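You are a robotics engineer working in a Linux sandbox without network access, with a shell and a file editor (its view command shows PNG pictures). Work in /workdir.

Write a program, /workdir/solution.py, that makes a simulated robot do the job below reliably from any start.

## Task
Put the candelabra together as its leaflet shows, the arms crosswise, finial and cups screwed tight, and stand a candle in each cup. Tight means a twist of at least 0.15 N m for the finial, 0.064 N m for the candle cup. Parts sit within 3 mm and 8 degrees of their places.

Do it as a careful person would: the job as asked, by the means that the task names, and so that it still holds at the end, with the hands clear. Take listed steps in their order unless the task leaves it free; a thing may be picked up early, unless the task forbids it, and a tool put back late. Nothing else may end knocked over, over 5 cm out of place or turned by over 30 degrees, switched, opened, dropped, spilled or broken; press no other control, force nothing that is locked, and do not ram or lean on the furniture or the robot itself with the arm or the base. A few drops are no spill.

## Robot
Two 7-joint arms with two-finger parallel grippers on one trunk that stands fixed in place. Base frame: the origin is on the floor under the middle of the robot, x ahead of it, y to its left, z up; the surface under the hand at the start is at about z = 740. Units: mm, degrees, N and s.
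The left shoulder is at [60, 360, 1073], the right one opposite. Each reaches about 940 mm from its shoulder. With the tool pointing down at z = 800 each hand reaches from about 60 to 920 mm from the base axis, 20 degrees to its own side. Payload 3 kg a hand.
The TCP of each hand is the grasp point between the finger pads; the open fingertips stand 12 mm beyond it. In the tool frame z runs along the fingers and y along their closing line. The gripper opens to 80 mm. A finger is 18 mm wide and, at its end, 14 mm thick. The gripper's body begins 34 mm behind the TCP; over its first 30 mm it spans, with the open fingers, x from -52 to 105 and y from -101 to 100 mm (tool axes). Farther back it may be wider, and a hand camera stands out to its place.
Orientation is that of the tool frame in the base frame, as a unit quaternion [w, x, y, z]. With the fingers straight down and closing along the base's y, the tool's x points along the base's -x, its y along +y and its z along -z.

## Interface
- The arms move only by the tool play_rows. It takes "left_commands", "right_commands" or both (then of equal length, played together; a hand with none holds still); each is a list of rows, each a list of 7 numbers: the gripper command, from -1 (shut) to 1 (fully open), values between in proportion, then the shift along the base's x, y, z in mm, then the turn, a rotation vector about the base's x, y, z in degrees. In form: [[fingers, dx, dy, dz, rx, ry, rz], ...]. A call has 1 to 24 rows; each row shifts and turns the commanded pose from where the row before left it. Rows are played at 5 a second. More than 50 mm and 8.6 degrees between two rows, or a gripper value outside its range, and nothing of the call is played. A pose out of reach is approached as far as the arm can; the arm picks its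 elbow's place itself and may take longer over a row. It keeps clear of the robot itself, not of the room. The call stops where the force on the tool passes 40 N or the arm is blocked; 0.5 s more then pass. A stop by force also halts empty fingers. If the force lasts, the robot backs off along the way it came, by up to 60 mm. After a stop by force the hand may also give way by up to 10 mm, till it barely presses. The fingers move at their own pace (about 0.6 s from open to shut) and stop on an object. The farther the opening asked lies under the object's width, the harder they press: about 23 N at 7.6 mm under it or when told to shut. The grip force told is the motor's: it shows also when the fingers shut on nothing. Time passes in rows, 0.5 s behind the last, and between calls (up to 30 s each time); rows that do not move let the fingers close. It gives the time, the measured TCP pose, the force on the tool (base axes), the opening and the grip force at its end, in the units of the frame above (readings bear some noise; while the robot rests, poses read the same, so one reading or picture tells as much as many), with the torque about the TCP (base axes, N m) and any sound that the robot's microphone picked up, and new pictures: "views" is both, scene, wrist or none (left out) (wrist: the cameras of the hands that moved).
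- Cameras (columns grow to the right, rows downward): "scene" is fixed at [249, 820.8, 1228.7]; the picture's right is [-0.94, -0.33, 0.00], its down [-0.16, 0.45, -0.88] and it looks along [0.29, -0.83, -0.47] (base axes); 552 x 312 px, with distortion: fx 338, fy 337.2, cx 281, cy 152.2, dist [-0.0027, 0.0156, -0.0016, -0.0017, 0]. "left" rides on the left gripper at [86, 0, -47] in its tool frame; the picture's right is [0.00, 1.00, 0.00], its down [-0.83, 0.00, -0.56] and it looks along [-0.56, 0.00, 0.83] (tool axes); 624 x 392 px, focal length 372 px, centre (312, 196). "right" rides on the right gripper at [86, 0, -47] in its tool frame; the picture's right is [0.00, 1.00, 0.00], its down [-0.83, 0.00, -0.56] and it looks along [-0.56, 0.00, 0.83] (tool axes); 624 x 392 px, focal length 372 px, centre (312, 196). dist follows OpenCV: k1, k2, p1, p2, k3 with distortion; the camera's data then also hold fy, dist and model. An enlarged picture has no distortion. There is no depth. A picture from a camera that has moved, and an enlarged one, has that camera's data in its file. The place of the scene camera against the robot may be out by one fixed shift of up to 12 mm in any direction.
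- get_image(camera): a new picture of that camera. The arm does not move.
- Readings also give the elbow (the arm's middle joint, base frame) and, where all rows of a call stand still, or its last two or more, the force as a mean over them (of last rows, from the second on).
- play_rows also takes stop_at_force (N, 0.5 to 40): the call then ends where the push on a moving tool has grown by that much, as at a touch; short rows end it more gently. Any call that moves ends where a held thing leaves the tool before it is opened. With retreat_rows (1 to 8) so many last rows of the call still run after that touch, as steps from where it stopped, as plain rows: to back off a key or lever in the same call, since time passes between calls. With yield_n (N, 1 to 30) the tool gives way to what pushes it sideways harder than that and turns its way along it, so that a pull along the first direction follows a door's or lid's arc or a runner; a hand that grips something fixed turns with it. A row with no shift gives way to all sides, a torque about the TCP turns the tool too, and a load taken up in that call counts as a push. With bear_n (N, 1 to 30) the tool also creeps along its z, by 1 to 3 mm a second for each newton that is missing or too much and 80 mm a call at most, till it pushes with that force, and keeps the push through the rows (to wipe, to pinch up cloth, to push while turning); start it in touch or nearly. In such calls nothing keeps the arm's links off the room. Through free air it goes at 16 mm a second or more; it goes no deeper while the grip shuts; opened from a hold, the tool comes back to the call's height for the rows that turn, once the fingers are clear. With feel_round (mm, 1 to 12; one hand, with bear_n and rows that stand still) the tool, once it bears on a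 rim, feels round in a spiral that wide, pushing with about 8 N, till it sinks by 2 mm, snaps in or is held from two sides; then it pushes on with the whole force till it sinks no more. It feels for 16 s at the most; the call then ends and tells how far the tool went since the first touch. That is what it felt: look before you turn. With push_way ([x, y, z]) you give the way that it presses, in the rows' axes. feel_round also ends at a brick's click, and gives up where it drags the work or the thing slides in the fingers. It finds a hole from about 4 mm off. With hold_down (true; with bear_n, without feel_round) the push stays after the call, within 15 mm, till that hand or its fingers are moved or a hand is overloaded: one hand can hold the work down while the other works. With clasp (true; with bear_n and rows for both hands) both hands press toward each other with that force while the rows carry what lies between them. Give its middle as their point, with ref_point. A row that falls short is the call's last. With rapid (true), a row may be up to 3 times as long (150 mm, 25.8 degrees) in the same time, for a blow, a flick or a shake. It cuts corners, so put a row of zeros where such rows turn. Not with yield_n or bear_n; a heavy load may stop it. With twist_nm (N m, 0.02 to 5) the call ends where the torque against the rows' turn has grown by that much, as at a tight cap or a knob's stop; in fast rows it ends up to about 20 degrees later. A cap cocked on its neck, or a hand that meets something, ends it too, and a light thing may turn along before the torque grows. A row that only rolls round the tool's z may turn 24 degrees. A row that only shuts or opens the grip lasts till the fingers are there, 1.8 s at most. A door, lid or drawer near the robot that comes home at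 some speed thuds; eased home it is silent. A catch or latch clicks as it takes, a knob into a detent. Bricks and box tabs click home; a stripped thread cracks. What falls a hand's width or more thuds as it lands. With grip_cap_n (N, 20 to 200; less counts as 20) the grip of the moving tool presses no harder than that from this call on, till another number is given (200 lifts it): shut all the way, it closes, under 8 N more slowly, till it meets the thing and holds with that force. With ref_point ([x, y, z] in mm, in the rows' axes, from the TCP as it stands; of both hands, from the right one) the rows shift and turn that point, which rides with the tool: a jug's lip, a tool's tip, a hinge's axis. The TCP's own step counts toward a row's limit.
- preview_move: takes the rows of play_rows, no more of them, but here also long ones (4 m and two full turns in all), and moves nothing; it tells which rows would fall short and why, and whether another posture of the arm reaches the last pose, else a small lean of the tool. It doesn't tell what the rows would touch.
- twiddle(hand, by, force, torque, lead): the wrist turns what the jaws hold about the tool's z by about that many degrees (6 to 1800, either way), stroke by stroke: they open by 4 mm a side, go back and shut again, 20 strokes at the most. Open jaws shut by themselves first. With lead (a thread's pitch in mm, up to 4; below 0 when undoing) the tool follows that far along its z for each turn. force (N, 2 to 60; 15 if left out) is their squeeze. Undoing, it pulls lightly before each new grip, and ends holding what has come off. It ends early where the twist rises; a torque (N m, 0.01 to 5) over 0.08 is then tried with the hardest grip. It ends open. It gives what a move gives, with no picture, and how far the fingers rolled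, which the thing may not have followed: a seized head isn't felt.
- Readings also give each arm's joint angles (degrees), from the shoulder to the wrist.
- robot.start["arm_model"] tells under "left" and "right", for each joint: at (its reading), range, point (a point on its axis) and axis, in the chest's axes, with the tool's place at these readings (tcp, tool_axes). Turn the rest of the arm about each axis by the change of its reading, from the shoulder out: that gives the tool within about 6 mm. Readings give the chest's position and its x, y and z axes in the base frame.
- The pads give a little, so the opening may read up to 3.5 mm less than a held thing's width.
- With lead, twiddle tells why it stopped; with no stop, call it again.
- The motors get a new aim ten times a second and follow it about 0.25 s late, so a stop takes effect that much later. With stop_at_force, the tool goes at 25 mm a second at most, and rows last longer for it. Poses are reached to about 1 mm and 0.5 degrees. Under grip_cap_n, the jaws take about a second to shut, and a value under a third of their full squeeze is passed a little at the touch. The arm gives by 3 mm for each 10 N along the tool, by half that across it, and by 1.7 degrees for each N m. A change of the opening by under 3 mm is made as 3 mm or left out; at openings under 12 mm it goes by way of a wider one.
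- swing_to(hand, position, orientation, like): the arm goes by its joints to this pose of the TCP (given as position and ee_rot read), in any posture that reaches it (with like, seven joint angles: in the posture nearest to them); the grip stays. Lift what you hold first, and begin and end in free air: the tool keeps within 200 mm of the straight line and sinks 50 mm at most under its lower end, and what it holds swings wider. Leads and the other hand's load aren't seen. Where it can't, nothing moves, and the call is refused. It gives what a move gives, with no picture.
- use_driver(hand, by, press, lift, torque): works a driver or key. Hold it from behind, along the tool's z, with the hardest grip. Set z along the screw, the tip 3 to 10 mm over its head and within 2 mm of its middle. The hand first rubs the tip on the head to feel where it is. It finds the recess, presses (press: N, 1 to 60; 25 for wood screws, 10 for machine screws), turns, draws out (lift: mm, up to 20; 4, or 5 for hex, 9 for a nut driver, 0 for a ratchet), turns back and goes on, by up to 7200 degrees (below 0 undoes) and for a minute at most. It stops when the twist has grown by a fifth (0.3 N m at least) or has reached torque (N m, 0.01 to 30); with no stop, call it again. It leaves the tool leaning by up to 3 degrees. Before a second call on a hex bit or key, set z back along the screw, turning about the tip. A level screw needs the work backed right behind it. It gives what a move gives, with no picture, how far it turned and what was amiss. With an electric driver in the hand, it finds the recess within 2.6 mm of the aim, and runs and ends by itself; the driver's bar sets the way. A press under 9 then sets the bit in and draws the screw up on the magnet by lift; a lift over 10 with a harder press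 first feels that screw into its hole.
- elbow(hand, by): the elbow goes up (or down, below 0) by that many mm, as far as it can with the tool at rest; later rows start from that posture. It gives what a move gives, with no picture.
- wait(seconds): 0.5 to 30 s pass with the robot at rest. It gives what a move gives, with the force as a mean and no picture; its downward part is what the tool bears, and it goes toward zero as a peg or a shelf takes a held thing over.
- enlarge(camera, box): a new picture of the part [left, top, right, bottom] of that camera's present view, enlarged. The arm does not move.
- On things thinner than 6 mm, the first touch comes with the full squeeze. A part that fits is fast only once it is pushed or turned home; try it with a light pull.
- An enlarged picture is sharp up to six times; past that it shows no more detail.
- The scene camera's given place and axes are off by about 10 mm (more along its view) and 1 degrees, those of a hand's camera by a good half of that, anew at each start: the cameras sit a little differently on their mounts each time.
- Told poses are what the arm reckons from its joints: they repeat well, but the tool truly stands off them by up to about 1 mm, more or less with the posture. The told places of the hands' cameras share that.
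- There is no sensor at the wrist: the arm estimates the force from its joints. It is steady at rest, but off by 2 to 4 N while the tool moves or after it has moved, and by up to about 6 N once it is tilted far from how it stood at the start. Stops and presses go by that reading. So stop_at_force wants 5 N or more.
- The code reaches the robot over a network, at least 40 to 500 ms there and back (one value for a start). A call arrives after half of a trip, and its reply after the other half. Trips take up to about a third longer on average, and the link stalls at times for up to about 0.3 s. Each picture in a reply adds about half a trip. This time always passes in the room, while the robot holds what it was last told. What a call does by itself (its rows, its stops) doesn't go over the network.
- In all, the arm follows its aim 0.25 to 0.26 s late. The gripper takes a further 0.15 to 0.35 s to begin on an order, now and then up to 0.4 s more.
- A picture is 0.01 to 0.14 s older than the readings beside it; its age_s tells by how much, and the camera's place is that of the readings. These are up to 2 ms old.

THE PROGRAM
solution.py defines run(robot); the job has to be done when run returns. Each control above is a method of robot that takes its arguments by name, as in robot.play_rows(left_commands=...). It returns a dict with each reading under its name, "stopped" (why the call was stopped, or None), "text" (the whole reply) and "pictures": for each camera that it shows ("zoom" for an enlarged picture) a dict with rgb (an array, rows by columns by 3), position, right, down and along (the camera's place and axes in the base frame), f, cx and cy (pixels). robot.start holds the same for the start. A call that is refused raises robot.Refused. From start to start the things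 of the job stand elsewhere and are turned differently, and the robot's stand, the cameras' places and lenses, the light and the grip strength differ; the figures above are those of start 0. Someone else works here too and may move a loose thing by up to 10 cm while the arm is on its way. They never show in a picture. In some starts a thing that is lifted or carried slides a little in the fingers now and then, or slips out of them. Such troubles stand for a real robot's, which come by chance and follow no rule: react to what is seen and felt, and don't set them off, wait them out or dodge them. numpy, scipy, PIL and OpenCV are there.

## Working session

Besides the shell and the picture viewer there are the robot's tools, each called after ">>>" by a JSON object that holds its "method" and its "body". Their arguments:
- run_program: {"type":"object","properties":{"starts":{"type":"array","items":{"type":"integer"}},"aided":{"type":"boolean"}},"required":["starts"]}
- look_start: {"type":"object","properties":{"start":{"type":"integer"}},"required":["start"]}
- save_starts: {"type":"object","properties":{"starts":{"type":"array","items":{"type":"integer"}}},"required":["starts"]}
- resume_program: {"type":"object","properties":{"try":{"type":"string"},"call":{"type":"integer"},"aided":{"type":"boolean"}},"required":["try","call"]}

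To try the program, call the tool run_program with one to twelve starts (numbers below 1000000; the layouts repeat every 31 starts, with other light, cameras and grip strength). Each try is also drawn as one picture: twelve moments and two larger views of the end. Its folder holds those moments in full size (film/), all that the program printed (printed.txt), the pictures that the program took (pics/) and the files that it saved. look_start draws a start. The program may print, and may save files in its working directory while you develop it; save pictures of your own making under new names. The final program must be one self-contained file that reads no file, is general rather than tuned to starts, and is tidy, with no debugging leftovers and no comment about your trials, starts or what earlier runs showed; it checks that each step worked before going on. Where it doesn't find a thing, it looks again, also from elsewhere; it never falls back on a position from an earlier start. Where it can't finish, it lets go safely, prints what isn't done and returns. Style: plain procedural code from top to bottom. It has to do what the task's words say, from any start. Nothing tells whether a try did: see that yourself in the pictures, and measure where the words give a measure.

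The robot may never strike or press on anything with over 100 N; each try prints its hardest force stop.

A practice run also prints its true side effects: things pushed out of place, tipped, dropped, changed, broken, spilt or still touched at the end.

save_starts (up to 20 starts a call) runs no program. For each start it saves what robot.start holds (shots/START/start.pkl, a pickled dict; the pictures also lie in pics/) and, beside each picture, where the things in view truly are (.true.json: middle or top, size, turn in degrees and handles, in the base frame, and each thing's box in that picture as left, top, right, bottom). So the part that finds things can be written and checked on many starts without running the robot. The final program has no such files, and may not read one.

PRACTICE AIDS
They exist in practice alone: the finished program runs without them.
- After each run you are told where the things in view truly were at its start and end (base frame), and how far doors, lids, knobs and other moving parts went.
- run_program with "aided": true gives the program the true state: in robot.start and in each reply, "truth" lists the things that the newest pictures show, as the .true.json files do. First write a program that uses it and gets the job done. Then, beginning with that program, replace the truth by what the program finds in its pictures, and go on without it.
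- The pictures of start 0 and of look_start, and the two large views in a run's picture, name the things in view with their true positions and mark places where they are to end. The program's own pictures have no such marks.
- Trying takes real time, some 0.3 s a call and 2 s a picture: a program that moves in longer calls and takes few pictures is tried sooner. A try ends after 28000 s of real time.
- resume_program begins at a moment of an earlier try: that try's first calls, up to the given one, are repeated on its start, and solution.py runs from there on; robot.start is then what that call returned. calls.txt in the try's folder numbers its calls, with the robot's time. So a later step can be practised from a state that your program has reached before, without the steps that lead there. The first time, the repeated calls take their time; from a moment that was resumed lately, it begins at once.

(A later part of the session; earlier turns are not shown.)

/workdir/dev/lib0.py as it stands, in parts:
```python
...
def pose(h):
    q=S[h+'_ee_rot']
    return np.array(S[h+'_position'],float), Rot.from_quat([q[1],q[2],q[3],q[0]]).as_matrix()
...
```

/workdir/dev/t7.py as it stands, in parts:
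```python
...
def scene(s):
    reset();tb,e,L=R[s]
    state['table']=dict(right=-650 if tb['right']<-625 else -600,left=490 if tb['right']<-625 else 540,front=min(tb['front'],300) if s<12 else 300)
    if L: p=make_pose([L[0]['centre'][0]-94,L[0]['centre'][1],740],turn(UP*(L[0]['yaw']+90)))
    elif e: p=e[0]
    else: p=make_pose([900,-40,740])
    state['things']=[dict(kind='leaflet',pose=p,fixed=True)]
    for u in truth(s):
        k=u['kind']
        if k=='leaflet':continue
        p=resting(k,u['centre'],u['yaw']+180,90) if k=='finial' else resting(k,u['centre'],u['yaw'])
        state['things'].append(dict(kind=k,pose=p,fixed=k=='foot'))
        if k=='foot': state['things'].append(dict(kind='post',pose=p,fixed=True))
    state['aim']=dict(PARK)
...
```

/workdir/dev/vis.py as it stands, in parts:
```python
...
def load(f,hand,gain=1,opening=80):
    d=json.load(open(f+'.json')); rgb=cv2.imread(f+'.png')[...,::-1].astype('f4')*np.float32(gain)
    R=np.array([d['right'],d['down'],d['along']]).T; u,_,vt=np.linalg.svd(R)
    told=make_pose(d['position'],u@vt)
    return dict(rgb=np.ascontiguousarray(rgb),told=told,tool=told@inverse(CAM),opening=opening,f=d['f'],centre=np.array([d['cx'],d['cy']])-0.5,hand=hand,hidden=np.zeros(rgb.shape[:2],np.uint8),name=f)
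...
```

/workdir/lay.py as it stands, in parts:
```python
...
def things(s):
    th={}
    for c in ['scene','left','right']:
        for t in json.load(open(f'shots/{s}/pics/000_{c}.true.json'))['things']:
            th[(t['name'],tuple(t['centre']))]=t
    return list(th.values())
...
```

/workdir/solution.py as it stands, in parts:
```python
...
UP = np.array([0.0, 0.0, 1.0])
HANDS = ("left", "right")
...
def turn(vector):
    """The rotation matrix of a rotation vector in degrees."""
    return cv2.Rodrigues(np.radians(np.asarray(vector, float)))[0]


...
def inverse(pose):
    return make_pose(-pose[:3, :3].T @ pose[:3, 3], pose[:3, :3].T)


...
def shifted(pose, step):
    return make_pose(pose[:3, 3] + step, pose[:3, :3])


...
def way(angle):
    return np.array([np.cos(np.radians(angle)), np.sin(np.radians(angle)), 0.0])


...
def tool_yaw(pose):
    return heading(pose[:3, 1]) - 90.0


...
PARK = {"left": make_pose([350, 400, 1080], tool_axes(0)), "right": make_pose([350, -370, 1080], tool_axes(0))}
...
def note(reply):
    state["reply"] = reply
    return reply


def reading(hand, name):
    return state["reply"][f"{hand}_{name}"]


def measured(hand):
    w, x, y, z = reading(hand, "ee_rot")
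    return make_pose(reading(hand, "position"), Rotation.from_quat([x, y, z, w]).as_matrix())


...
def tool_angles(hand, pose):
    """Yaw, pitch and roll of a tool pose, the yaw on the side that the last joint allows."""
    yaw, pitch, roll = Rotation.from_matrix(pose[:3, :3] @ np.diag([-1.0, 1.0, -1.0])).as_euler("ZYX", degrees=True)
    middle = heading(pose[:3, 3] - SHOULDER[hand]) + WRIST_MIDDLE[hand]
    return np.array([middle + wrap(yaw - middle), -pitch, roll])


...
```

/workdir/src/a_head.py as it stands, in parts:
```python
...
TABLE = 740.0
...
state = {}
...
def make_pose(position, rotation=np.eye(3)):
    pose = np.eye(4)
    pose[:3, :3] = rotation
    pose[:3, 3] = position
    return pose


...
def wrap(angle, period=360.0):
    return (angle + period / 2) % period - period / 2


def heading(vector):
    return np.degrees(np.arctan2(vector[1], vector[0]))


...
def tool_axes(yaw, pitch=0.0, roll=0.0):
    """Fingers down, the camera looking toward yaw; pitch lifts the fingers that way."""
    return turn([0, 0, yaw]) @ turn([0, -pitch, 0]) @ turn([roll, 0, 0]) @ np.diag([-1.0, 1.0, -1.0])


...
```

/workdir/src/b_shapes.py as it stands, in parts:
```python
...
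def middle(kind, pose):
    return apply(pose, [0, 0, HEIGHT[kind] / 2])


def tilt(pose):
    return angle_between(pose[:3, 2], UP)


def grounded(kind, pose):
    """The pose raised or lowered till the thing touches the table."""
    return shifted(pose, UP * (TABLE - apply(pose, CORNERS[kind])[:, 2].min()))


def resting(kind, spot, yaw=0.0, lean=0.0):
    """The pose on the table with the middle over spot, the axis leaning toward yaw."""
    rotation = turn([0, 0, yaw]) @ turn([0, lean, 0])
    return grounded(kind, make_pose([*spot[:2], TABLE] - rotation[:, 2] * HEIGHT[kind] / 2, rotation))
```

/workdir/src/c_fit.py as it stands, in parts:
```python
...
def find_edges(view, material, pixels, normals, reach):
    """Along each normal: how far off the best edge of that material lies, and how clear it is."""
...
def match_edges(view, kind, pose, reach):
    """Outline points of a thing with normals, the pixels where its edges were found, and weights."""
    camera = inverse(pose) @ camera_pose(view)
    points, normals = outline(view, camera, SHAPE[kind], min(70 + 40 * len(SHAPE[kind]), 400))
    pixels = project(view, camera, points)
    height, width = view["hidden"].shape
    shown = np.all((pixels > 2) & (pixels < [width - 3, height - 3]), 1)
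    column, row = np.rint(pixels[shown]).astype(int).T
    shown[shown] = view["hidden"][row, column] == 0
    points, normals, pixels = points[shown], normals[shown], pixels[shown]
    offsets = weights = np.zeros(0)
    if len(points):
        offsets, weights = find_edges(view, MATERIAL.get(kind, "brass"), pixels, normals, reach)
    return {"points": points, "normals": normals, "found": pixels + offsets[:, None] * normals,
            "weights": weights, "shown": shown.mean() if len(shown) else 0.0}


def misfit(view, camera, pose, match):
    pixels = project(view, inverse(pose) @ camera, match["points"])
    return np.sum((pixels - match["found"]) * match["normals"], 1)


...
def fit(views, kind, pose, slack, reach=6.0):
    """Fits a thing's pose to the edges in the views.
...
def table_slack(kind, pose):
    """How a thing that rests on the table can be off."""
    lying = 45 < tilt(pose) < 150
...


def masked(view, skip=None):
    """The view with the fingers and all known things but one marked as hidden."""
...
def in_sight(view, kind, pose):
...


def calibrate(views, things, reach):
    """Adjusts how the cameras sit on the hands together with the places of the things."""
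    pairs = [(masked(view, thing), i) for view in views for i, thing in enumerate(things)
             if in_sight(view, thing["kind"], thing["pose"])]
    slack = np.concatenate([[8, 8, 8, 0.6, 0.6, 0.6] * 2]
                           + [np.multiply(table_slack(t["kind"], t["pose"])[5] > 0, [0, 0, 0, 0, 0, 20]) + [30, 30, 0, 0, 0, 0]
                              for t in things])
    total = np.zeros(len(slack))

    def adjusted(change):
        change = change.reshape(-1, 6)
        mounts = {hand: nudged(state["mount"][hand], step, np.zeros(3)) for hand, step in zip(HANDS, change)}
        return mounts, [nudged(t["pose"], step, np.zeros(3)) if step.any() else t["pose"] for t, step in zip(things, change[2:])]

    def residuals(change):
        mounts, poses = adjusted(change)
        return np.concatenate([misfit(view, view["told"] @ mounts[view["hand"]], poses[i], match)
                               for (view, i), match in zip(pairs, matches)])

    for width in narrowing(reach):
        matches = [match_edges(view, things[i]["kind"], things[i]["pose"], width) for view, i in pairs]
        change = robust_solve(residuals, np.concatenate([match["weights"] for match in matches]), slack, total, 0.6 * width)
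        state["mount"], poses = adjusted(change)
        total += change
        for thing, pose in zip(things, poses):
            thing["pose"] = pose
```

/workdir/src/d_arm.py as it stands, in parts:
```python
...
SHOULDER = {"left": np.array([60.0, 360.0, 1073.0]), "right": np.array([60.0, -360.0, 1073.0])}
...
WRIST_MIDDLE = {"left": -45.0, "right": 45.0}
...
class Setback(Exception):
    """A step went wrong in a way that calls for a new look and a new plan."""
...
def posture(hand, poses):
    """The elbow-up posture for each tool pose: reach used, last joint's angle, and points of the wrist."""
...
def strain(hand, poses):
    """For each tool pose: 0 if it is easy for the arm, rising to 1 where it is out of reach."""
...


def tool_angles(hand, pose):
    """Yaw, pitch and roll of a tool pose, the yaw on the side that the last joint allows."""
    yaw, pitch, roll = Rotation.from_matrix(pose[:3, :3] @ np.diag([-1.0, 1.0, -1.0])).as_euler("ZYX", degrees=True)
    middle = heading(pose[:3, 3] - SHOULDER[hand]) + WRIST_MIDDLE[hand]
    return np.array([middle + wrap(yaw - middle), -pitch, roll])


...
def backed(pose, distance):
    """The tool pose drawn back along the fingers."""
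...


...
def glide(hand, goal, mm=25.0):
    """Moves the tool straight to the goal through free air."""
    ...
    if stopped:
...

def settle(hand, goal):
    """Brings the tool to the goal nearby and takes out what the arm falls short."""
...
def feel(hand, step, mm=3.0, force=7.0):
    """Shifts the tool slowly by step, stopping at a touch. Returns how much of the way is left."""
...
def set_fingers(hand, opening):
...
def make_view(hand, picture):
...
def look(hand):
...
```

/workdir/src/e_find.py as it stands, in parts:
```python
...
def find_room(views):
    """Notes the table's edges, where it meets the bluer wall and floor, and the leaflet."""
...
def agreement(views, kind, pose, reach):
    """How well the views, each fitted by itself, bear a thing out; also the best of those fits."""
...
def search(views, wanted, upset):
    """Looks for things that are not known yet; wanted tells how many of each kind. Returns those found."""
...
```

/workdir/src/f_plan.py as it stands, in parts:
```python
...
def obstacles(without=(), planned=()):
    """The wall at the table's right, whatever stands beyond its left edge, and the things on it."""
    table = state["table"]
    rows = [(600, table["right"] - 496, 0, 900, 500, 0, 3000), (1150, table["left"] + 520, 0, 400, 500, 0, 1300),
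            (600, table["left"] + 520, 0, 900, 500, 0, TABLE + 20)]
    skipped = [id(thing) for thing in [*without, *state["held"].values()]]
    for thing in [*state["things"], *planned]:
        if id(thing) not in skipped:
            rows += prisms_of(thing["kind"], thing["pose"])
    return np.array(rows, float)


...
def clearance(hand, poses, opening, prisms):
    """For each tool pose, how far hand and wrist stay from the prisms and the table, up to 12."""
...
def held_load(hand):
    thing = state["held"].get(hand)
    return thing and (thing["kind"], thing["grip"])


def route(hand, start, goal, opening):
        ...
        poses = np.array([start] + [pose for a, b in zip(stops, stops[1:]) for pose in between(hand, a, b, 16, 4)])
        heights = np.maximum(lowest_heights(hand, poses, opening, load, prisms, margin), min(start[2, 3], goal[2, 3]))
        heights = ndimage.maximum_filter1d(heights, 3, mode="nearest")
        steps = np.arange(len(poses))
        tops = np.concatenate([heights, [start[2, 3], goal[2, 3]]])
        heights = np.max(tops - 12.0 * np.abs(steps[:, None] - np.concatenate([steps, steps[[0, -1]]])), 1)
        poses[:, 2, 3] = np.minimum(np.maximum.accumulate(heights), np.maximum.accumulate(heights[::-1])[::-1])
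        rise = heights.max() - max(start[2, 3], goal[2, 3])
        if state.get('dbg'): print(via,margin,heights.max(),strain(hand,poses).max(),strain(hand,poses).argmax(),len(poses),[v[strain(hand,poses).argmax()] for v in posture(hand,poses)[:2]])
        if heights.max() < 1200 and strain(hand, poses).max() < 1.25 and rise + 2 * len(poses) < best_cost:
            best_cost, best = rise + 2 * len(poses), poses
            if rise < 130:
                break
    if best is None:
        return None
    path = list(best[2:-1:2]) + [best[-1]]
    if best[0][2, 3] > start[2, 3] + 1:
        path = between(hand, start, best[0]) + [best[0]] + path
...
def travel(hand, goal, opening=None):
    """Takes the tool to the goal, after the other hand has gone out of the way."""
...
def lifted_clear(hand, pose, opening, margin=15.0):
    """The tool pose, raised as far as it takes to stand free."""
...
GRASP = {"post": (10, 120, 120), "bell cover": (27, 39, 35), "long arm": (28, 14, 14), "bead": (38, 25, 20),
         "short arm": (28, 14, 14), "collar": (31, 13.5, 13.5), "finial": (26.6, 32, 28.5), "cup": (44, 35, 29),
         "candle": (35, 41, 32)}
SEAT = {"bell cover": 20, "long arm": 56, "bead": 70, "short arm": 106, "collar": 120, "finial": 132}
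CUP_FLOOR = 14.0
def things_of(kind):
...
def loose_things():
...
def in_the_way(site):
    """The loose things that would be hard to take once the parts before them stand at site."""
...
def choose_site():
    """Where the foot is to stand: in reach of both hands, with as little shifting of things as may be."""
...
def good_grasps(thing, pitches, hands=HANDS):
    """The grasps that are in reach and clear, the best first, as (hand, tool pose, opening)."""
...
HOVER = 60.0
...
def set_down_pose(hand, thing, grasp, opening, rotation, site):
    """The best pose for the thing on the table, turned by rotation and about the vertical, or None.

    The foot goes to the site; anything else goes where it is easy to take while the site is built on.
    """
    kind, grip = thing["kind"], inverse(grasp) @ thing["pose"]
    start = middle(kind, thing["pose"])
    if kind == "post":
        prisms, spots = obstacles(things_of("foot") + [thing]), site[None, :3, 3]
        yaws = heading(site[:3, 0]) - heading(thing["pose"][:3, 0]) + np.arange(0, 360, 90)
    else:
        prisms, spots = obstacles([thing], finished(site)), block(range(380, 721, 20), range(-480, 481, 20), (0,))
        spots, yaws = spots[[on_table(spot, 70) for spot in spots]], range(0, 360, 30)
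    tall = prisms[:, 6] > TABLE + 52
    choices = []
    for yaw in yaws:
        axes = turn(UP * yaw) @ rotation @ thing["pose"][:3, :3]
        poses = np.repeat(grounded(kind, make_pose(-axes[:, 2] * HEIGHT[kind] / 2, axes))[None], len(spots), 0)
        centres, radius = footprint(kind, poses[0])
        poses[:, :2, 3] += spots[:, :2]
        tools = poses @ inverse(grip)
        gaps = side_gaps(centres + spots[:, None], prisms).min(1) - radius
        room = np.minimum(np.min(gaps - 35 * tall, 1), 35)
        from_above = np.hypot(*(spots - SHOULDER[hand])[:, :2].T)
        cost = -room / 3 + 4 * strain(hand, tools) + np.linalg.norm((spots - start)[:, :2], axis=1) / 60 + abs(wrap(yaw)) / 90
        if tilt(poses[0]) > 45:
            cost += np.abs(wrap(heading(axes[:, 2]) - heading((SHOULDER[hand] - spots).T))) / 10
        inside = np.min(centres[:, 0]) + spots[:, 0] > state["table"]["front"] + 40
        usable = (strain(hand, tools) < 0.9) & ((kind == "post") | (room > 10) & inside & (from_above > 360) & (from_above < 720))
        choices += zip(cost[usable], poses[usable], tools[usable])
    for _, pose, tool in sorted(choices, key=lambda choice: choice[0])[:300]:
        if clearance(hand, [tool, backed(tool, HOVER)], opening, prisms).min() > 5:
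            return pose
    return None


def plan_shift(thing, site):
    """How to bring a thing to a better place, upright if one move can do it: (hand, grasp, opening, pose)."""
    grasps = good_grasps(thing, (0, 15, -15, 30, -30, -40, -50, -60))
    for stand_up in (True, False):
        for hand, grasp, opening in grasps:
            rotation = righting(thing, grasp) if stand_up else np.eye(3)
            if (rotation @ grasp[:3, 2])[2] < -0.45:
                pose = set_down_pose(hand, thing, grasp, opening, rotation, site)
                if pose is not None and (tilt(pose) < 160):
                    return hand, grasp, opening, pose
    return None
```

```bash
cd /workdir; python3 - <<'E'
s=open('/workdir/src/d_arm.py').read()
s=s.replace('''    middle = heading(pose[:3, 3] - SHOULDER[hand]) + WRIST_MIDDLE[hand]
    return np.array([middle + wrap(yaw - middle), -pitch, roll])''','''    about = heading(pose[:3, 3] - SHOULDER[hand]) + WRIST_MIDDLE[hand] + posture(hand, pose[None])[1][0]
    return np.array([about + wrap(yaw - about), -pitch, roll])''')
open('/workdir/src/d_arm.py','w').write(s)
s=open('/workdir/src/f_plan.py').read()
s=s.replace('''        if tilt(poses[0]) > 45:
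            cost += np.abs(wrap(heading(axes[:, 2]) - heading((SHOULDER[hand] - spots).T))) / 10
''','''        if tilt(poses[0]) > 45:
            nexts = np.array([make_pose([*spot[:2], TABLE + 17], tool_axes(heading(axes[:, 2]) + 180, 30)) for spot in spots])
        else:
            nexts = tools
        effort = np.maximum(strain(hand, tools), strain(hand, nexts))
        cost = 4 * effort - room / 3 + np.linalg.norm((spots - start)[:, :2], axis=1) / 60 + abs(wrap(yaw)) / 90
''').replace('''        cost = -room / 3 + 4 * strain(hand, tools) + np.linalg.norm((spots - start)[:, :2], axis=1) / 60 + abs(wrap(yaw)) / 90
''','').replace("usable = (strain(hand, tools) < 0.9)","usable = (effort < 0.9)").replace("poses[usable], tools[usable])","poses[usable], tools[usable], nexts[usable])")
s=s.replace('''    for _, pose, tool in sorted(choices, key=lambda choice: choice[0])[:300]:
        if clearance(hand, [tool, backed(tool, HOVER)], opening, prisms).min() > 5:''','''    for _, pose, tool, following in sorted(choices, key=lambda choice: choice[0])[:600]:
        if clearance(hand, [tool, backed(tool, HOVER), following, backed(following, HOVER)], opening, prisms).min() > 7:''')
s=s.replace("(0, 15, -15, 30, -30, -40, -50, -60)","(0, 15, 30, 38, -15, -30, -38, -45, -52, -60)")
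s=s.replace("        if state.get('dbg'): print(via,margin,heights.max(),strain(hand,poses).max(),strain(hand,poses).argmax(),len(poses),[v[strain(hand,poses).argmax()] for v in posture(hand,poses)[:2]])\n","")
open('/workdir/src/f_plan.py','w').write(s)
E
cd dev; export OMP_NUM_THREADS=1 OPENBLAS_NUM_THREADS=1; python3 t7.py $(seq 0 14) > /tmp/a.txt 2>&1 & python3 t7.py $(seq 15 30) >/tmp/b.txt 2>&1; wait; cat /tmp/a.txt /tmp/b.txt | sed 's/-0>-0/0/g'
```

```text
0 [ 473. -125.] 38 | long(30>30) coll(-45>-45) fini(30>-60) 2
1 [520. -60.] 0 post(0) | long(-38>-38) fini(30>-60) 2
2 [490. 150.] 0 shor(0) post(0) | fini(0)l[596. 279.]3 fini(30>-60) 8
3 [580. -60.] 0 post(0) | fini(30>-60) 2
4 [520.  30.] 0 long(0) post(0) | fini(30>-60) 2
5 [550.  60.] 0 post(0) | fini(30>-60) 4
6 [490. 120.] 0 coll(0) post(15>15) | fini(0)r[700.  15.]-143 fini(30>-60) 4
7 [550.   0.] 0 cup(0) cup(0) post(0) | long(-30>-30) fini(30>-60) 6
8 [520. -60.] 0 coll(0) cup(0) post(0) | fini(0)l[716. 119.]-130 fini(30>-60) 7
9 [550. -90.] 0 cup(0) post(0) | fini(30>-60) tight cup 4 3
10 [610.   0.] 0 post(0) | fini(30>-60) cup(15>15) 2
11 [580. -60.] 0 fini(30>-60) post(0) | cand(30>30) cand(-15>-15) 3
12 [550. -60.] 0 cup(0) post(0) | CANNOT short arm [758. -49.] fini(30>-60) 5
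13 [580.  30.] 0 post(0) | bead(15>15) shor(15>15) fini(30>-60) cup(30>30) 4
14 [486. -19.] -15 cup(0) | fini(30>-60) 7
15 [580. -60.] 0 coll(0) post(0) | fini(30>-60) 5
16 [610.   0.] 0 post(0) | fini(30>-60) cand(15>15) 2
17 [580. -30.] 0 coll(0) post(0) | fini(30>-60) 4
18 [490.  30.] 0 post(15>15) | fini(30>-60) cand(30>30) 2
19 [490. -60.] 0 cup(0) post(0) | bead(15>15) fini(30>-60) cup(15>15) 6
20 [460.  90.] 0 fini(30>-60) post(0) | bell(30>30) bead(15>15) 8
21 [550. -90.] 0 coll(0) post(0) | bead(-15>-15) fini(30>-60) cup(15>15) cand(30>30) cand(15>15) 8
22 [460. -60.] 0 cup(0) post(0) | bead(30>30) fini(30>-60) 5
23 [580. -60.] 0 post(0) | fini(0)l[723. 356.]98 fini(30>-60) cup(15>15) cup(30>30) 3
24 [ 490. -120.] 0 cup(0) post(0) | bead(15>15) fini(30>-60) 4
25 [580. -60.] 0 cup(0) post(0) | long(15>15) fini(30>-60) cand(15>15) 4
left [722. 363. 814.] [53. -0.  0.] [740. 387. 808.] [-127.   30.    0.]
26 [ 490. -150.] 0 cup(0) post(0) | fini(0)l[705. 340.]53 NOROUTE fini(30>-60) cup(30>30) CANNOT candle [ 956. -322.] 5
27 [460.  90.] 0 long(0) post(0) | fini(0)l[744. 140.]180 fini(30>-60) cup(15>15) 4
28 [580. -60.] 0 post(0) | fini(30>-60) cup(30>30) 5
29 [490. -60.] 0 cup(0) post(0) | fini(0)l[711.  57.]68 fini(30>-60) 5
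30 [ 460. -150.] 0 post(0) | coll(-52>-52) fini(-52>38) 7
```

```bash
cd /workdir; python3 - <<'E'
s=open('/workdir/src/c_fit.py').read()
s=s.replace('''    offsets = weights = np.zeros(0)
    if len(points):
        offsets, weights = find_edges(view, MATERIAL.get(kind, "brass"), pixels, normals, reach)
''','''    offsets, weights, zoom = np.zeros(0), np.zeros(0), 1.0
    if len(points):
        zoom = max(1.0, 0.4 * view["f"] / np.median(np.linalg.norm(points - camera[:3, 3], axis=1)))
        offsets, weights = find_edges(view, MATERIAL.get(kind, "brass"), pixels, normals, reach * zoom)
''').replace('''"weights": weights, "shown"''','''"weights": weights, "zoom": zoom, "shown"''').replace('''* match["normals"], 1)''','''* match["normals"], 1) / match["zoom"]''')
s=s.replace('''def calibrate(views, things, reach):
    """Adjusts how the cameras sit on the hands together with the places of the things."""''','''def calibrate(views, things, reach, shift=8.0, swivel=0.6):
    """Adjusts how the cameras sit on the hands together with the places of the things."""''').replace("[[8, 8, 8, 0.6, 0.6, 0.6] * 2]","[([shift] * 3 + [swivel] * 3) * 2]")
open('/workdir/src/c_fit.py','w').write(s)
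s=open('/workdir/src/f_plan.py').read()
s=s.replace('''    skipped = [id(thing) for thing in [*without, *state["held"].values()]]
''','''    skipped = [id(thing) for thing in [*without, *state["held"].values()]]
    skipped += [id(thing) for thing in things_of("foot") if id(thing.get("on")) in skipped]
''').replace('''    return thing and (thing["kind"], thing["grip"])''','''    return thing and ("foot" if thing["kind"] == "post" else thing["kind"], thing["grip"])''').replace('''obstacles(things_of("foot") + [thing])''','''obstacles([thing])''')
open('/workdir/src/f_plan.py','w').write(s)
s=open('/workdir/dev/t7.py').read()
s=s.replace("state['things'].append(dict(kind='post',pose=p,fixed=True))","state['things'].append(dict(kind='post',pose=p,fixed=True));state['things'][-2]['on']=state['things'][-1]")
open('/workdir/dev/t7.py','w').write(s)
E
cat > src/g_act.py <<'E'


# ---------------------------------------------------------------- keeping track of things

def update(thing, pose):
    """Notes a thing's new pose; what sits on it goes along."""
    change = pose @ inverse(thing["pose"])
    thing["pose"] = pose
    for other in state["things"]:
        if other.get("on") is thing:
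            update(other, change @ other["pose"])


def forget(thing):
    state["things"] = [other for other in state["things"] if other is not thing]


def best_fit(views, kind, guesses, slack):
    """The best of the fits from the guesses, narrow and wide; None if the pictures don't bear it out."""
    least, best = LEAST_SUPPORT[MATERIAL.get(kind, "brass")], (None, 0.0)
    for reach, guess in ((reach, guess) for reach in (6, 20) for guess in guesses):
        pose, support, _ = fit(views, kind, guess, slack, reach)
        if support > max(least, best[1] + 0.03):
            best = pose, support
    return best[0]


def confirm(views, thing, slack):
    """Fits a thing anew where it should be. Tells whether it is there."""
    pose = best_fit([masked(view, thing) for view in views], thing["kind"], [thing["pose"]], slack)
    if pose is not None:
        if slack[2] is None and 45 < tilt(pose) < 150:
            pose = resting(thing["kind"], middle(thing["kind"], pose), heading(pose[:3, 2]), tilt(pose))
        update(thing, pose)
    return pose is not None


def confirm_grip(views, thing):
    """Fits how the held thing lies between the fingers, in case it has slid."""
    local = [dict(masked(view, thing), told=inverse(view["tool"]) @ view["told"]) for view in views]
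    spin = 5 * (thing["kind"] in SPAN)
    fits = [fit(local, thing["kind"], thing["grip"], slack, reach)
            for slack, reach in (([2, 0.1, 0.1, 0, 0.2 * spin, spin], 6), ([8, 0.1, 8, 0, 0.2 * spin, spin], 20), ([8, 0.1, 8, 0, 10, spin], 20))]
    pose, support, _ = max(enumerate(fits), key=lambda entry: entry[1][1] - 0.08 * entry[0])[1]
    trace("grip", thing["kind"], [round(f[1], 2) for f in fits], pose, thing["grip"])
    if support > 0.35:
        thing["grip"] = pose


def missing():
    counts = {kind: count - len(things_of(kind)) for kind, count in COUNT.items()}
    return {kind: count for kind, count in counts.items() if count > 0}


def add_post(views):
    """Adds the post to the foot, with the way that its faces point."""
    foot = things_of("foot")[0]
    post = {"kind": "post", "fixed": True}
    seen = [masked(view, post) for view in views if in_sight(view, "post", foot["pose"])]
    fits = [fit(seen, "post", make_pose(foot["pose"][:3, 3], turn(UP * yaw)), [1, 1, 0, 0, 0, 15], 4) for yaw in range(0, 90, 15)]
    post["pose"] = max(fits, key=lambda result: result[1])[0]
    foot.update(pose=post["pose"], on=post, fixed=True)
    state["things"].append(post)


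SURVEY = [(320, 420, 0), (620, 340, 0), (640, 90, 0), (620, 220, -90), (440, 300, -90), (360, 60, 0)]
SECOND_SURVEY = [(560, 330, 25), (680, 400, -35), (560, 120, 45), (400, 200, 50), (450, 0, -130)]


def survey_views(stations):
    views = []
    for hand in HANDS:
        for x, y, yaw in stations:
            goal = make_pose([x, y * SIDE[hand], 1080], tool_axes(yaw * SIDE[hand]))
            if "table" in state:
                travel(hand, goal)
            else:
                glide(hand, goal, 40)
            views.append(look(hand))
        glide(hand, PARK[hand], 40)
    return views


def survey():
    """Finds the table, the leaflet and the parts, and with their help how the cameras sit."""
    for hand in HANDS:
        glide(hand, shifted(state["aim"][hand], UP * (1080 - state["aim"][hand][2, 3])), 40)
        glide(hand, PARK[hand], 40)
    views = survey_views(SURVEY)
    for reach in (14, 4):
        state["things"] = []
        find_room(views)
        state["things"] += search(views, COUNT, False)
        calibrate(views, loose_things(), reach)
        state["doubt"] = 1.5
    if missing():
        views += survey_views(SECOND_SURVEY)
        state["things"] += search(views, missing(), True)
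    if missing():
        raise Setback(f"not found: {', '.join(missing())}")
    add_post(views)


def review(views):
    """Checks the loose things that the views show, and looks for those that are not where they were."""
    for thing in loose_things():
        seen = [masked(view, thing) for view in views if in_sight(view, thing["kind"], thing["pose"])]
        if seen and agreement(seen, thing["kind"], thing["pose"], 4)[0] < -0.1:
            forget(thing)
    if missing():
        state["things"] += search(views, missing(), True)


def look_around(hand):
    """Looks over the table round the hand, and then over all of it, till every part is accounted for."""
    centre = np.clip(state["aim"][hand][:3, 3], [380, -420, 1040], [640, 420, 1040])
    views = []
    for back, yaw in ((50, 0), (0, -70 * SIDE[hand])):
        goal = make_pose(centre - back * way(0), tool_axes(yaw))
        if strain(hand, goal[None])[0] < 1:
            travel(hand, goal, 80)
            views.append(look(hand))
    review(views)
    for stations in (SURVEY, SECOND_SURVEY):
        if missing():
            views += survey_views(stations)
            review(views)


def align_cameras():
    """Turns each hand on the spot above the post, which shows just where its axis runs in its camera."""
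    post = things_of("post")[0]
    views = []
    for hand in HANDS:
        for yaw in (50, -10, -70, -130):
            travel(hand, make_pose(post["pose"][:3, 3] + UP * 200, tool_axes(yaw * SIDE[hand])), 80)
            views.append(look(hand))
        if not confirm(views[-4:], post, [5, 5, None, 0, 0, 15]):
            raise Setback("the post is not where it should be")
        calibrate(views[-4:], [post], 4, 0.3, 0.001)
        things_of("foot")[0]["pose"] = post["pose"]


# ---------------------------------------------------------------- taking and setting down

def pick(hand, thing, grasp, opening):
    kind, before = thing["kind"], thing["pose"]
    travel(hand, backed(grasp, HOVER), opening)
    if not confirm([look(hand)], thing, table_slack(kind, before)):
        if not thing["fixed"]:
            forget(thing)
        raise Setback(f"the {kind} is not where it was seen")
    trace("hover", kind, thing["pose"], before)
    planned, grasp = grasp, thing["pose"] @ inverse(before) @ grasp
    if np.linalg.norm(grasp[:3, 3] - planned[:3, 3]) > 6:
        raise Setback(f"the {kind} has moved")
    settle(hand, backed(grasp, 28))
    if feel(hand, 28 * grasp[:3, 2], 4) > 2.5:
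        thing.setdefault("failed", []).append(planned)
        raise Setback(f"the hand met something on its way to the {kind}")
    tool = measured(hand)
    width = set_fingers(hand, 0)
    trace("width", kind, width, reading(hand, "gripper_force"))
    if not -5 < width - GRASP[kind][0] < 2.5:
        set_fingers(hand, opening)
        thing.setdefault("failed", []).append(planned)
        raise Setback(f"the fingers missed the {kind}")
    grip = inverse(tool) @ thing["pose"]
    along = grip[:3, 2] @ -grip[:3, 3]
    thing["grip"] = shifted(grip, [0, -(grip[1, 3] + along * grip[1, 2]), 0])
    state["held"][hand] = thing
    glide(hand, shifted(state["aim"][hand], UP * 20), 10)


def let_go(hand, opening):
    """Opens the fingers and draws the hand back along them."""
    state["held"].pop(hand, None)
    set_fingers(hand, opening)
    glide(hand, backed(state["aim"][hand], HOVER), 15)


def set_down(hand, thing, pose, opening):
    travel(hand, shifted(pose @ inverse(thing["grip"]), UP * 20))
    confirm_grip([look(hand)], thing)
    settle(hand, shifted(pose @ inverse(thing["grip"]), UP * 8))
    left = feel(hand, -UP * 9.5, 1.5, 6)
    trace("set down", thing["kind"], left)
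    update(thing, grounded(thing["kind"], measured(hand) @ thing["grip"]) if left < 6 else pose)
    thing.pop("failed", None)
    let_go(hand, opening)


def shift(thing, site):
    """Brings a thing to a better place on the table."""
    plan = plan_shift(thing, site)
    if plan is None:
        raise Setback(f"there is no way to take the {thing['kind']}")
    hand, grasp, opening, pose = plan
    trace("shift", thing["kind"], hand, tool_angles(hand, grasp), pose)
    pick(hand, thing, grasp, opening)
    set_down(hand, thing, pose, opening)


def fetch(kind, site):
    """Takes a part of that kind from above, after bringing it in or standing it up if need be."""
    for _ in range(4):
        parts = [thing for thing in things_of(kind) if not thing["fixed"]]
        if not parts:
            raise Setback(f"the {kind} is not found")
        parts.sort(key=lambda thing: np.linalg.norm(thing["pose"][:2, 3] - site[:2, 3]))
        for thing in parts:
            for hand, grasp, opening in good_grasps(thing, (0,)) if tilt(thing["pose"]) < 20 else ():
                pick(hand, thing, grasp, opening)
                return hand, thing
        shift(parts[0], site)
    raise Setback(f"the {kind} can't be taken from above")


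# ---------------------------------------------------------------- putting parts on

def placing_pose(hand, thing, base, target):
    """The tool pose that holds the thing at the target, turned the way that leaves most room."""
    yaws = (0, 180) if thing["kind"] in SPAN else range(0, 360, 10)
    poses = np.array([target @ make_pose(0, turn(UP * yaw)) @ inverse(thing["grip"]) for yaw in yaws])
    present = tool_angles(hand, state["aim"][hand])[0]
    cost = 20 * strain(hand, poses) + [abs(tool_angles(hand, pose)[0] - present) / 90 for pose in poses]
    if base["kind"] != "post":
        inward = things_of("post")[0]["pose"][:3, 3] - target[:3, 3]
        cost += [abs(wrap(tool_yaw(pose) - heading(inward), 180)) / 30 for pose in poses]
        cost -= clearance(hand, poses, GRASP[thing["kind"]][0] + 12, obstacles([base]))
    return poses[np.argmin(cost)]


def aim_at(hand, thing, base, offset, entry):
    """Looks at the base and the held thing from two sides. Returns the tool pose that seats the thing."""
    tool = placing_pose(hand, thing, base, base["pose"] @ offset)
    sides = [lifted_clear(hand, shifted(tool, UP * (entry + 35) + 65 * side * tool[:3, 1]), reading(hand, "grip_width"))
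             for side in (1, -1)]
    views = []
    for pose in sorted(sides, key=lambda pose: np.linalg.norm(pose[:3, 3] - state["aim"][hand][:3, 3])):
        travel(hand, pose)
        views.append(look(hand))
    confirm_grip(views, thing)
    before = base["pose"]
    slack = [4, 4, 0.5, 0, 0, 0.1] if base["kind"] == "post" else [4, 4, 2, 2, 2, 6 * (base["kind"] in SPAN)]
    found = confirm(views, base, slack)
    trace("base", base["kind"], found, base["pose"], before)
    keep("aim", views)
    target = base["pose"] @ offset
    target = make_pose(target[:3, 3], turn(UP * heading(target[:3, 0])))
    part = tool @ thing["grip"]
    spin = np.round(wrap(heading(part[:3, 0]) - heading(target[:3, 0])) / 180) * 180 if thing["kind"] in SPAN \
        else heading(part[:3, 0]) - heading(target[:3, 0])
    return target @ make_pose(0, turn(UP * spin)) @ inverse(thing["grip"])


def put_on(hand, thing, base, offset):
    """Lowers the held thing onto its base as far as it goes before it is let go or turned."""
    kind = thing["kind"]
    entry = HEIGHT[base["kind"]] - offset[2, 3]
    seated = aim_at(hand, thing, base, offset, entry)
    stop = {"finial": 5.0, "cup": 1.5}.get(kind, -1.0)
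    if base["kind"] == "post":
        stop = max(stop, base["pose"][2, 3] + HEIGHT["post"] - 31 - seated[2, 3])
    glide(hand, shifted(seated, UP * (state["aim"][hand][2, 3] - seated[2, 3])))
    settle(hand, shifted(seated, UP * (entry + 5)))
    left = feel(hand, UP * (stop - entry - 5), 2.5)
    trace("put on", kind, "left", left, "above seat", stop + left, reading(hand, "ft_force"))
    thing.update(pose=measured(hand) @ thing["grip"], on=base, fixed=True)
    return left


def screw(hand, thing):
    state["held"].pop(hand)
    checkpoint("screw")
    finial = thing["kind"] == "finial"
    for _ in range(3):
        reply = note(state["robot"].twiddle(hand=hand, by=1800, torque=0.2 if finial else 0.08, lead=1.0 if finial else 0.8))
        trace("twiddle", [l for l in reply["text"].split("\n") if not l.startswith(("left_", "right_", "chest", "time"))])
        state["aim"][hand] = measured(hand)
        if "rose" in reply["text"]:
            break
    let_go(hand, GRASP[thing["kind"]][0] + 12)


def mount(kind, base, offset):
    hand, thing = fetch(kind, things_of("post")[0]["pose"])
    put_on(hand, thing, base, offset)
    if kind in ("finial", "cup"):
        screw(hand, thing)
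    else:
        let_go(hand, GRASP[kind][0] + 14)
    thing["pose"] = base["pose"] @ offset
    view = look(hand)
    found = confirm([view], thing, [0.3, 0.3, 6, 0, 0, 5 * (kind in SPAN)])
    trace("seated", kind, found, thing["pose"], base["pose"] @ offset)
    return thing
E
cat > src/h_job.py <<'E'


# ---------------------------------------------------------------- the job

def recover():
    """After a setback: frees the hands and looks where things are now."""
    for hand in HANDS:
        if hand in state["held"]:
            thing = state["held"].pop(hand)
            if not thing["fixed"]:
                forget(thing)
        if not np.allclose(state["aim"][hand], PARK[hand], atol=5):
            set_fingers(hand, max(state["opening"][hand], 40))
            glide(hand, backed(state["aim"][hand], 40))
            look_around(hand)


def persist(step, *arguments):
    """Does a step, looking again and trying anew after each setback."""
    for attempt in range(5):
        try:
            if attempt:
                recover()
            return step(*arguments)
        except Setback as setback:
            print(f"setback: {setback}")
    raise Setback("too many setbacks")


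def prepare_site():
    site = choose_site()
    trace("site", site)
    for thing in in_the_way(site):
        shift(thing, site)
    post = things_of("post")[0]
    if np.linalg.norm(site[:2, 3] - post["pose"][:2, 3]) > 5:
        shift(post, site)
    align_cameras()


def build():
    survey()
    checkpoint("surveyed")
    persist(prepare_site)
    checkpoint("site")
    post = things_of("post")[0]
    post["pose"] = make_pose(post["pose"][:3, 3], turn(UP * wrap(heading(post["pose"][:3, 0]), 90)))
    for kind, seat in SEAT.items():
        persist(mount, kind, post, make_pose(UP * seat, turn(UP * 90 * (kind == "short arm"))))
        checkpoint(kind)
    cups = []
    for kind in SPAN:
        for end in (1, -1):
            cups.append(persist(mount, "cup", things_of(kind)[0], make_pose([end * SPAN[kind], 0, DISH_TOP[kind]])))
            checkpoint("cup")
    for cup in cups:
        persist(mount, "candle", cup, make_pose(UP * CUP_FLOOR))


def run(robot):
    state.update(robot=robot, reply=robot.start, things=[], held={}, gain={}, doubt=9.0,
                 mount={hand: np.eye(4) for hand in HANDS}, opening={hand: 80 for hand in HANDS})
    state["aim"] = {hand: measured(hand) for hand in HANDS}
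    for hand in HANDS:
        make_view(hand, robot.start["pictures"][hand])
    try:
        build()
    except Setback as setback:
        print(f"not finished: {setback}")
    for hand in HANDS:
        travel(hand, PARK[hand], 80)
E
cat > dev/z_dev.py <<'E'


# ================================================================ development only
import pickle, traceback
DEV={'n':0,'log':open('log.txt','w'),'k':0}
def fmt(a):
    if isinstance(a,np.ndarray) and a.shape==(4,4):
        return '<%.1f,%.1f,%.1f y%.1f t%.1f>'%(*a[:3,3],heading(a[:3,0]) if tilt(a)<45 or tilt(a)>135 else heading(a[:3,2]),tilt(a))
    if isinstance(a,np.ndarray): return str(a.round(1).tolist())
    if isinstance(a,(float,np.floating)): return '%.2f'%a
    return str(a)
def trace(*a):
    print('#%d t%.0f'%(DEV['n'],state['reply']['time_s']),*map(fmt,a),file=DEV['log'],flush=True)
def slim(): return {k:v for k,v in state.items() if k not in('robot','reply')}
def checkpoint(name):
    pickle.dump(slim(),open('cp_%d.pkl'%DEV['n'],'wb'));trace('CHECKPOINT',name);truth_line()
def keep(name,views):
    pickle.dump((slim(),[dict(v,rgb=v['rgb'].astype('f2')) for v in views]),open('%s_%d.pkl'%(name,DEV['n']),'wb'))
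def truth_line(r=60):
    T=DEV.get('truth')
    if T and things_of('post'):
        p=things_of('post')[0]['pose'][:2,3]
        trace('  truth',*['%s%s y%d t%d z%s'%(t['name'][-6:],[int(v) for v in t['centre'][:2]],t['yaw'],t['tilt'],t['foot_top_z'][0]) for t in T if np.hypot(*(t['centre'][:2]-p))<110 and (t['foot_top_z'][0]>745 or 'foot' in t['name'])])
class Spy:
    def __init__(s,r): s.r=r;s.start=r.start;s.Refused=r.Refused
    def __getattr__(s,name):
        def f(**k):
            r=getattr(s.r,name)(**k);DEV['n']+=1
            if r.get('truth'):DEV['truth']=r['truth']
            extra=[l for l in r['text'].split('\n') if l and not l.startswith(('left_','right_','chest','time_s','left joints','right joints','stops so'))]
            if extra and name in('play_rows','wait') : trace('   reply',[l[:150] for l in extra])
            return r
        return f
_print=print
def print(*a,**k):
    _print(*a,**k)
    if 'file' not in k: trace('PRINT',*a)
_run=run
def resume(robot,path,n):
    state.update(pickle.load(open(path,'rb')));state.update(robot=Spy(robot),reply=robot.start);DEV['n']=n
def run(robot):
    try: experiment(robot) if 'experiment' in globals() else _run(Spy(robot))
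    except Exception: traceback.print_exc()
E
cat > mk.sh <<'E'
#!/bin/bash
# mk.sh [experiment file]: development build
cd /workdir; cat src/[a-y]_*.py dev/z_dev.py $1 > solution.py; python3 -m py_compile solution.py
E
chmod +x mk.sh; ./mk.sh
```

```text
(no output)
```

>>> {"method": "run_program", "body": {"starts": [3], "aided": true}}

```text
start 3: the program ran to its end; ended at 144 s after 99 calls; force stops 0; side effects: none; picture: runs/012_start3/film.png
truly, at the start (base frame, mm): candelabra foot middle [615.0, -89.0, 813.0], turned -78.0 degrees; bell cover middle [769.0, -47.0, 758.0], turned 105.0 degrees; long arm middle [463.0, 307.0, 752.0], turned -8.0 degrees; black bead middle [801.0, 225.0, 758.0], turned 67.0 degrees; short arm middle [640.0, 120.0, 751.0], turned 79.0 degrees; collar middle [432.0, 156.0, 746.0], turned -35.0 degrees; votive candle middle [410.0, -337.0, 763.0], turned -47.0 degrees; votive candle middle [558.0, -450.0, 763.0], turned 24.0 degrees; votive candle middle [463.0, -273.0, 763.0], turned 173.0 degrees; votive candle middle [606.0, -320.0, 763.0], turned -13.0 degrees; finial middle [817.0, 368.0, 753.0], turned 51.0 degrees; candle cup middle [460.0, -200.0, 759.0], turned 13.0 degrees; candle cup middle [759.0, -278.0, 759.0], turned -90.0 degrees; candle cup middle [791.0, -472.0, 759.0], turned 13.0 degrees; candle cup middle [743.0, -198.0, 759.0], turned 77.0 degrees
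truly, at the end (base frame, mm): candelabra foot middle [615.0, -89.0, 813.0], turned -78.0 degrees; bell cover middle [769.0, -47.0, 758.0], turned 105.0 degrees; long arm middle [463.0, 307.0, 752.0], turned -8.0 degrees; black bead middle [801.0, 225.0, 758.0], turned 67.0 degrees; short arm middle [640.0, 120.0, 751.0], turned 79.0 degrees; collar middle [432.0, 156.0, 746.0], turned -35.0 degrees; votive candle middle [410.0, -337.0, 763.0], turned -47.0 degrees; votive candle middle [558.0, -450.0, 763.0], turned 24.0 degrees; votive candle middle [463.0, -273.0, 763.0], turned 173.0 degrees; votive candle middle [606.0, -320.0, 763.0], turned -13.0 degrees; finial middle [817.0, 368.0, 753.0], turned 51.0 degrees; candle cup middle [460.0, -200.0, 759.0], turned 13.0 degrees; candle cup middle [759.0, -278.0, 759.0], turned -90.0 degrees; candle cup middle [791.0, -472.0, 759.0], turned 13.0 degrees; candle cup middle [743.0, -198.0, 759.0], turned 77.0 degrees
setback: the post has moved
setback: the post has moved
setback: the post has moved
setback: the hand met something on its way to the post
setback: the hand met something on its way to the post
not finished: too many setbacks
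```

```bash
cd /workdir; ls; ls src dev runs; wc -l src/*.py dev/*.py; cat mk.sh; cat runs/012_start3/log.txt | head -80
```

```text
__pycache__
dev
lay.png
lay.py
mk.sh
ortho.py
pics
reach.py
runs
sc_a.png
sc_b.png
sc_c.png
shots
solution.py
src
start0
tab.py
tab.txt
v.png
dev:
cal0.pkl
cal0.py
e1.py
e2.py
e3.py
e4.py
e5.py
e6.py
e7.py
e8.py
lib0.py
mont.py
rooms.pkl
t1.py
t2.py
t3.py
t4.py
t5.py
t6.py
t7.py
vis.py
z_dev.py

runs:
002_start1
004_start0
005_start0
006_start0
007_start0
008_start1
009_start1
010_start1
011_start0
011_start1
011_start10
011_start11
011_start2
011_start3
011_start4
011_start5
011_start6
011_start7
011_start8
011_start9
012_start3

src:
a_head.py
b_shapes.py
c_fit.py
d_arm.py
e_find.py
f_plan.py
g_act.py
h_job.py
   72 src/a_head.py
   81 src/b_shapes.py
  230 src/c_fit.py
  141 src/d_arm.py
  144 src/e_find.py
  328 src/f_plan.py
  297 src/g_act.py
   71 src/h_job.py
   33 dev/cal0.py
   12 dev/e1.py
   31 dev/e2.py
   23 dev/e3.py
   31 dev/e4.py
   29 dev/e5.py
   43 dev/e6.py
   37 dev/e7.py
   17 dev/e8.py
   78 dev/lib0.py
   17 dev/mont.py
   19 dev/t1.py
   17 dev/t2.py
   18 dev/t3.py
   24 dev/t4.py
   12 dev/t5.py
   11 dev/t6.py
   51 dev/t7.py
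   32 dev/vis.py
   43 dev/z_dev.py
 1942 total
#!/bin/bash
# mk.sh [experiment file]: development build
cd /workdir; cat src/[a-y]_*.py dev/z_dev.py $1 > solution.py; python3 -m py_compile solution.py
#42 t54 CHECKPOINT surveyed
#42 t54   truth a foot[615, -89] y-78 t0 z740.0
#42 t54 site <580.0,-60.0,740.0 y0.0 t0.0>
#42 t54 shift post right [11.7, -0.0, 0.0] <580.0,-60.0,720.0 y0.0 t0.0>
#45 t70 hover post <623.8,-86.0,720.0 y23.9 t0.0> <616.3,-88.8,740.0 y11.7 t0.0>
#45 t70 PRINT setback: the post has moved
#53 t79 site <580.0,-60.0,740.0 y0.0 t0.0>
#53 t79 shift post right [113.9, -0.0, 0.0] <580.0,-60.0,720.0 y-0.0 t0.0>
#56 t83 hover post <611.2,-80.7,720.0 y-5.5 t0.0> <623.8,-86.0,720.0 y23.9 t0.0>
#56 t83 PRINT setback: the post has moved
#64 t94 site <580.0,-60.0,740.0 y0.0 t0.0>
#64 t94 shift post right [84.5, -0.0, 0.0] <580.0,-60.0,720.0 y0.0 t0.0>
#67 t98 hover post <619.0,-80.1,720.0 y-15.1 t0.0> <611.2,-80.7,720.0 y-5.5 t0.0>
#67 t98 PRINT setback: the post has moved
#75 t109 site <580.0,-60.0,740.0 y0.0 t0.0>
#75 t109 shift post right [74.9, -0.0, 0.0] <580.0,-60.0,720.0 y-0.0 t0.0>
#78 t113 hover post <619.9,-79.6,720.0 y-17.4 t0.0> <619.0,-80.1,720.0 y-15.1 t0.0>
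#82 t117    reply ["stopped in row 7 (right hand): the force on the tool changed by as much as was asked; the commanded pose now lies on the row's line, as far along as t"]
#82 t119 PRINT setback: the hand met something on its way to the post
#90 t129 site <580.0,-60.0,740.0 y0.0 t0.0>
#90 t129 shift post right [72.6, -0.0, 0.0] <580.0,-60.0,720.0 y0.0 t0.0>
#93 t133 hover post <620.0,-82.1,720.0 y-12.2 t0.0> <619.9,-79.6,720.0 y-17.4 t0.0>
#97 t137    reply ["stopped in row 7 (right hand): the force on the tool changed by as much as was asked; the commanded pose now lies on the row's line, as far along as t"]
#97 t139 PRINT setback: the hand met something on its way to the post
#97 t139 PRINT not finished: too many setbacks
```

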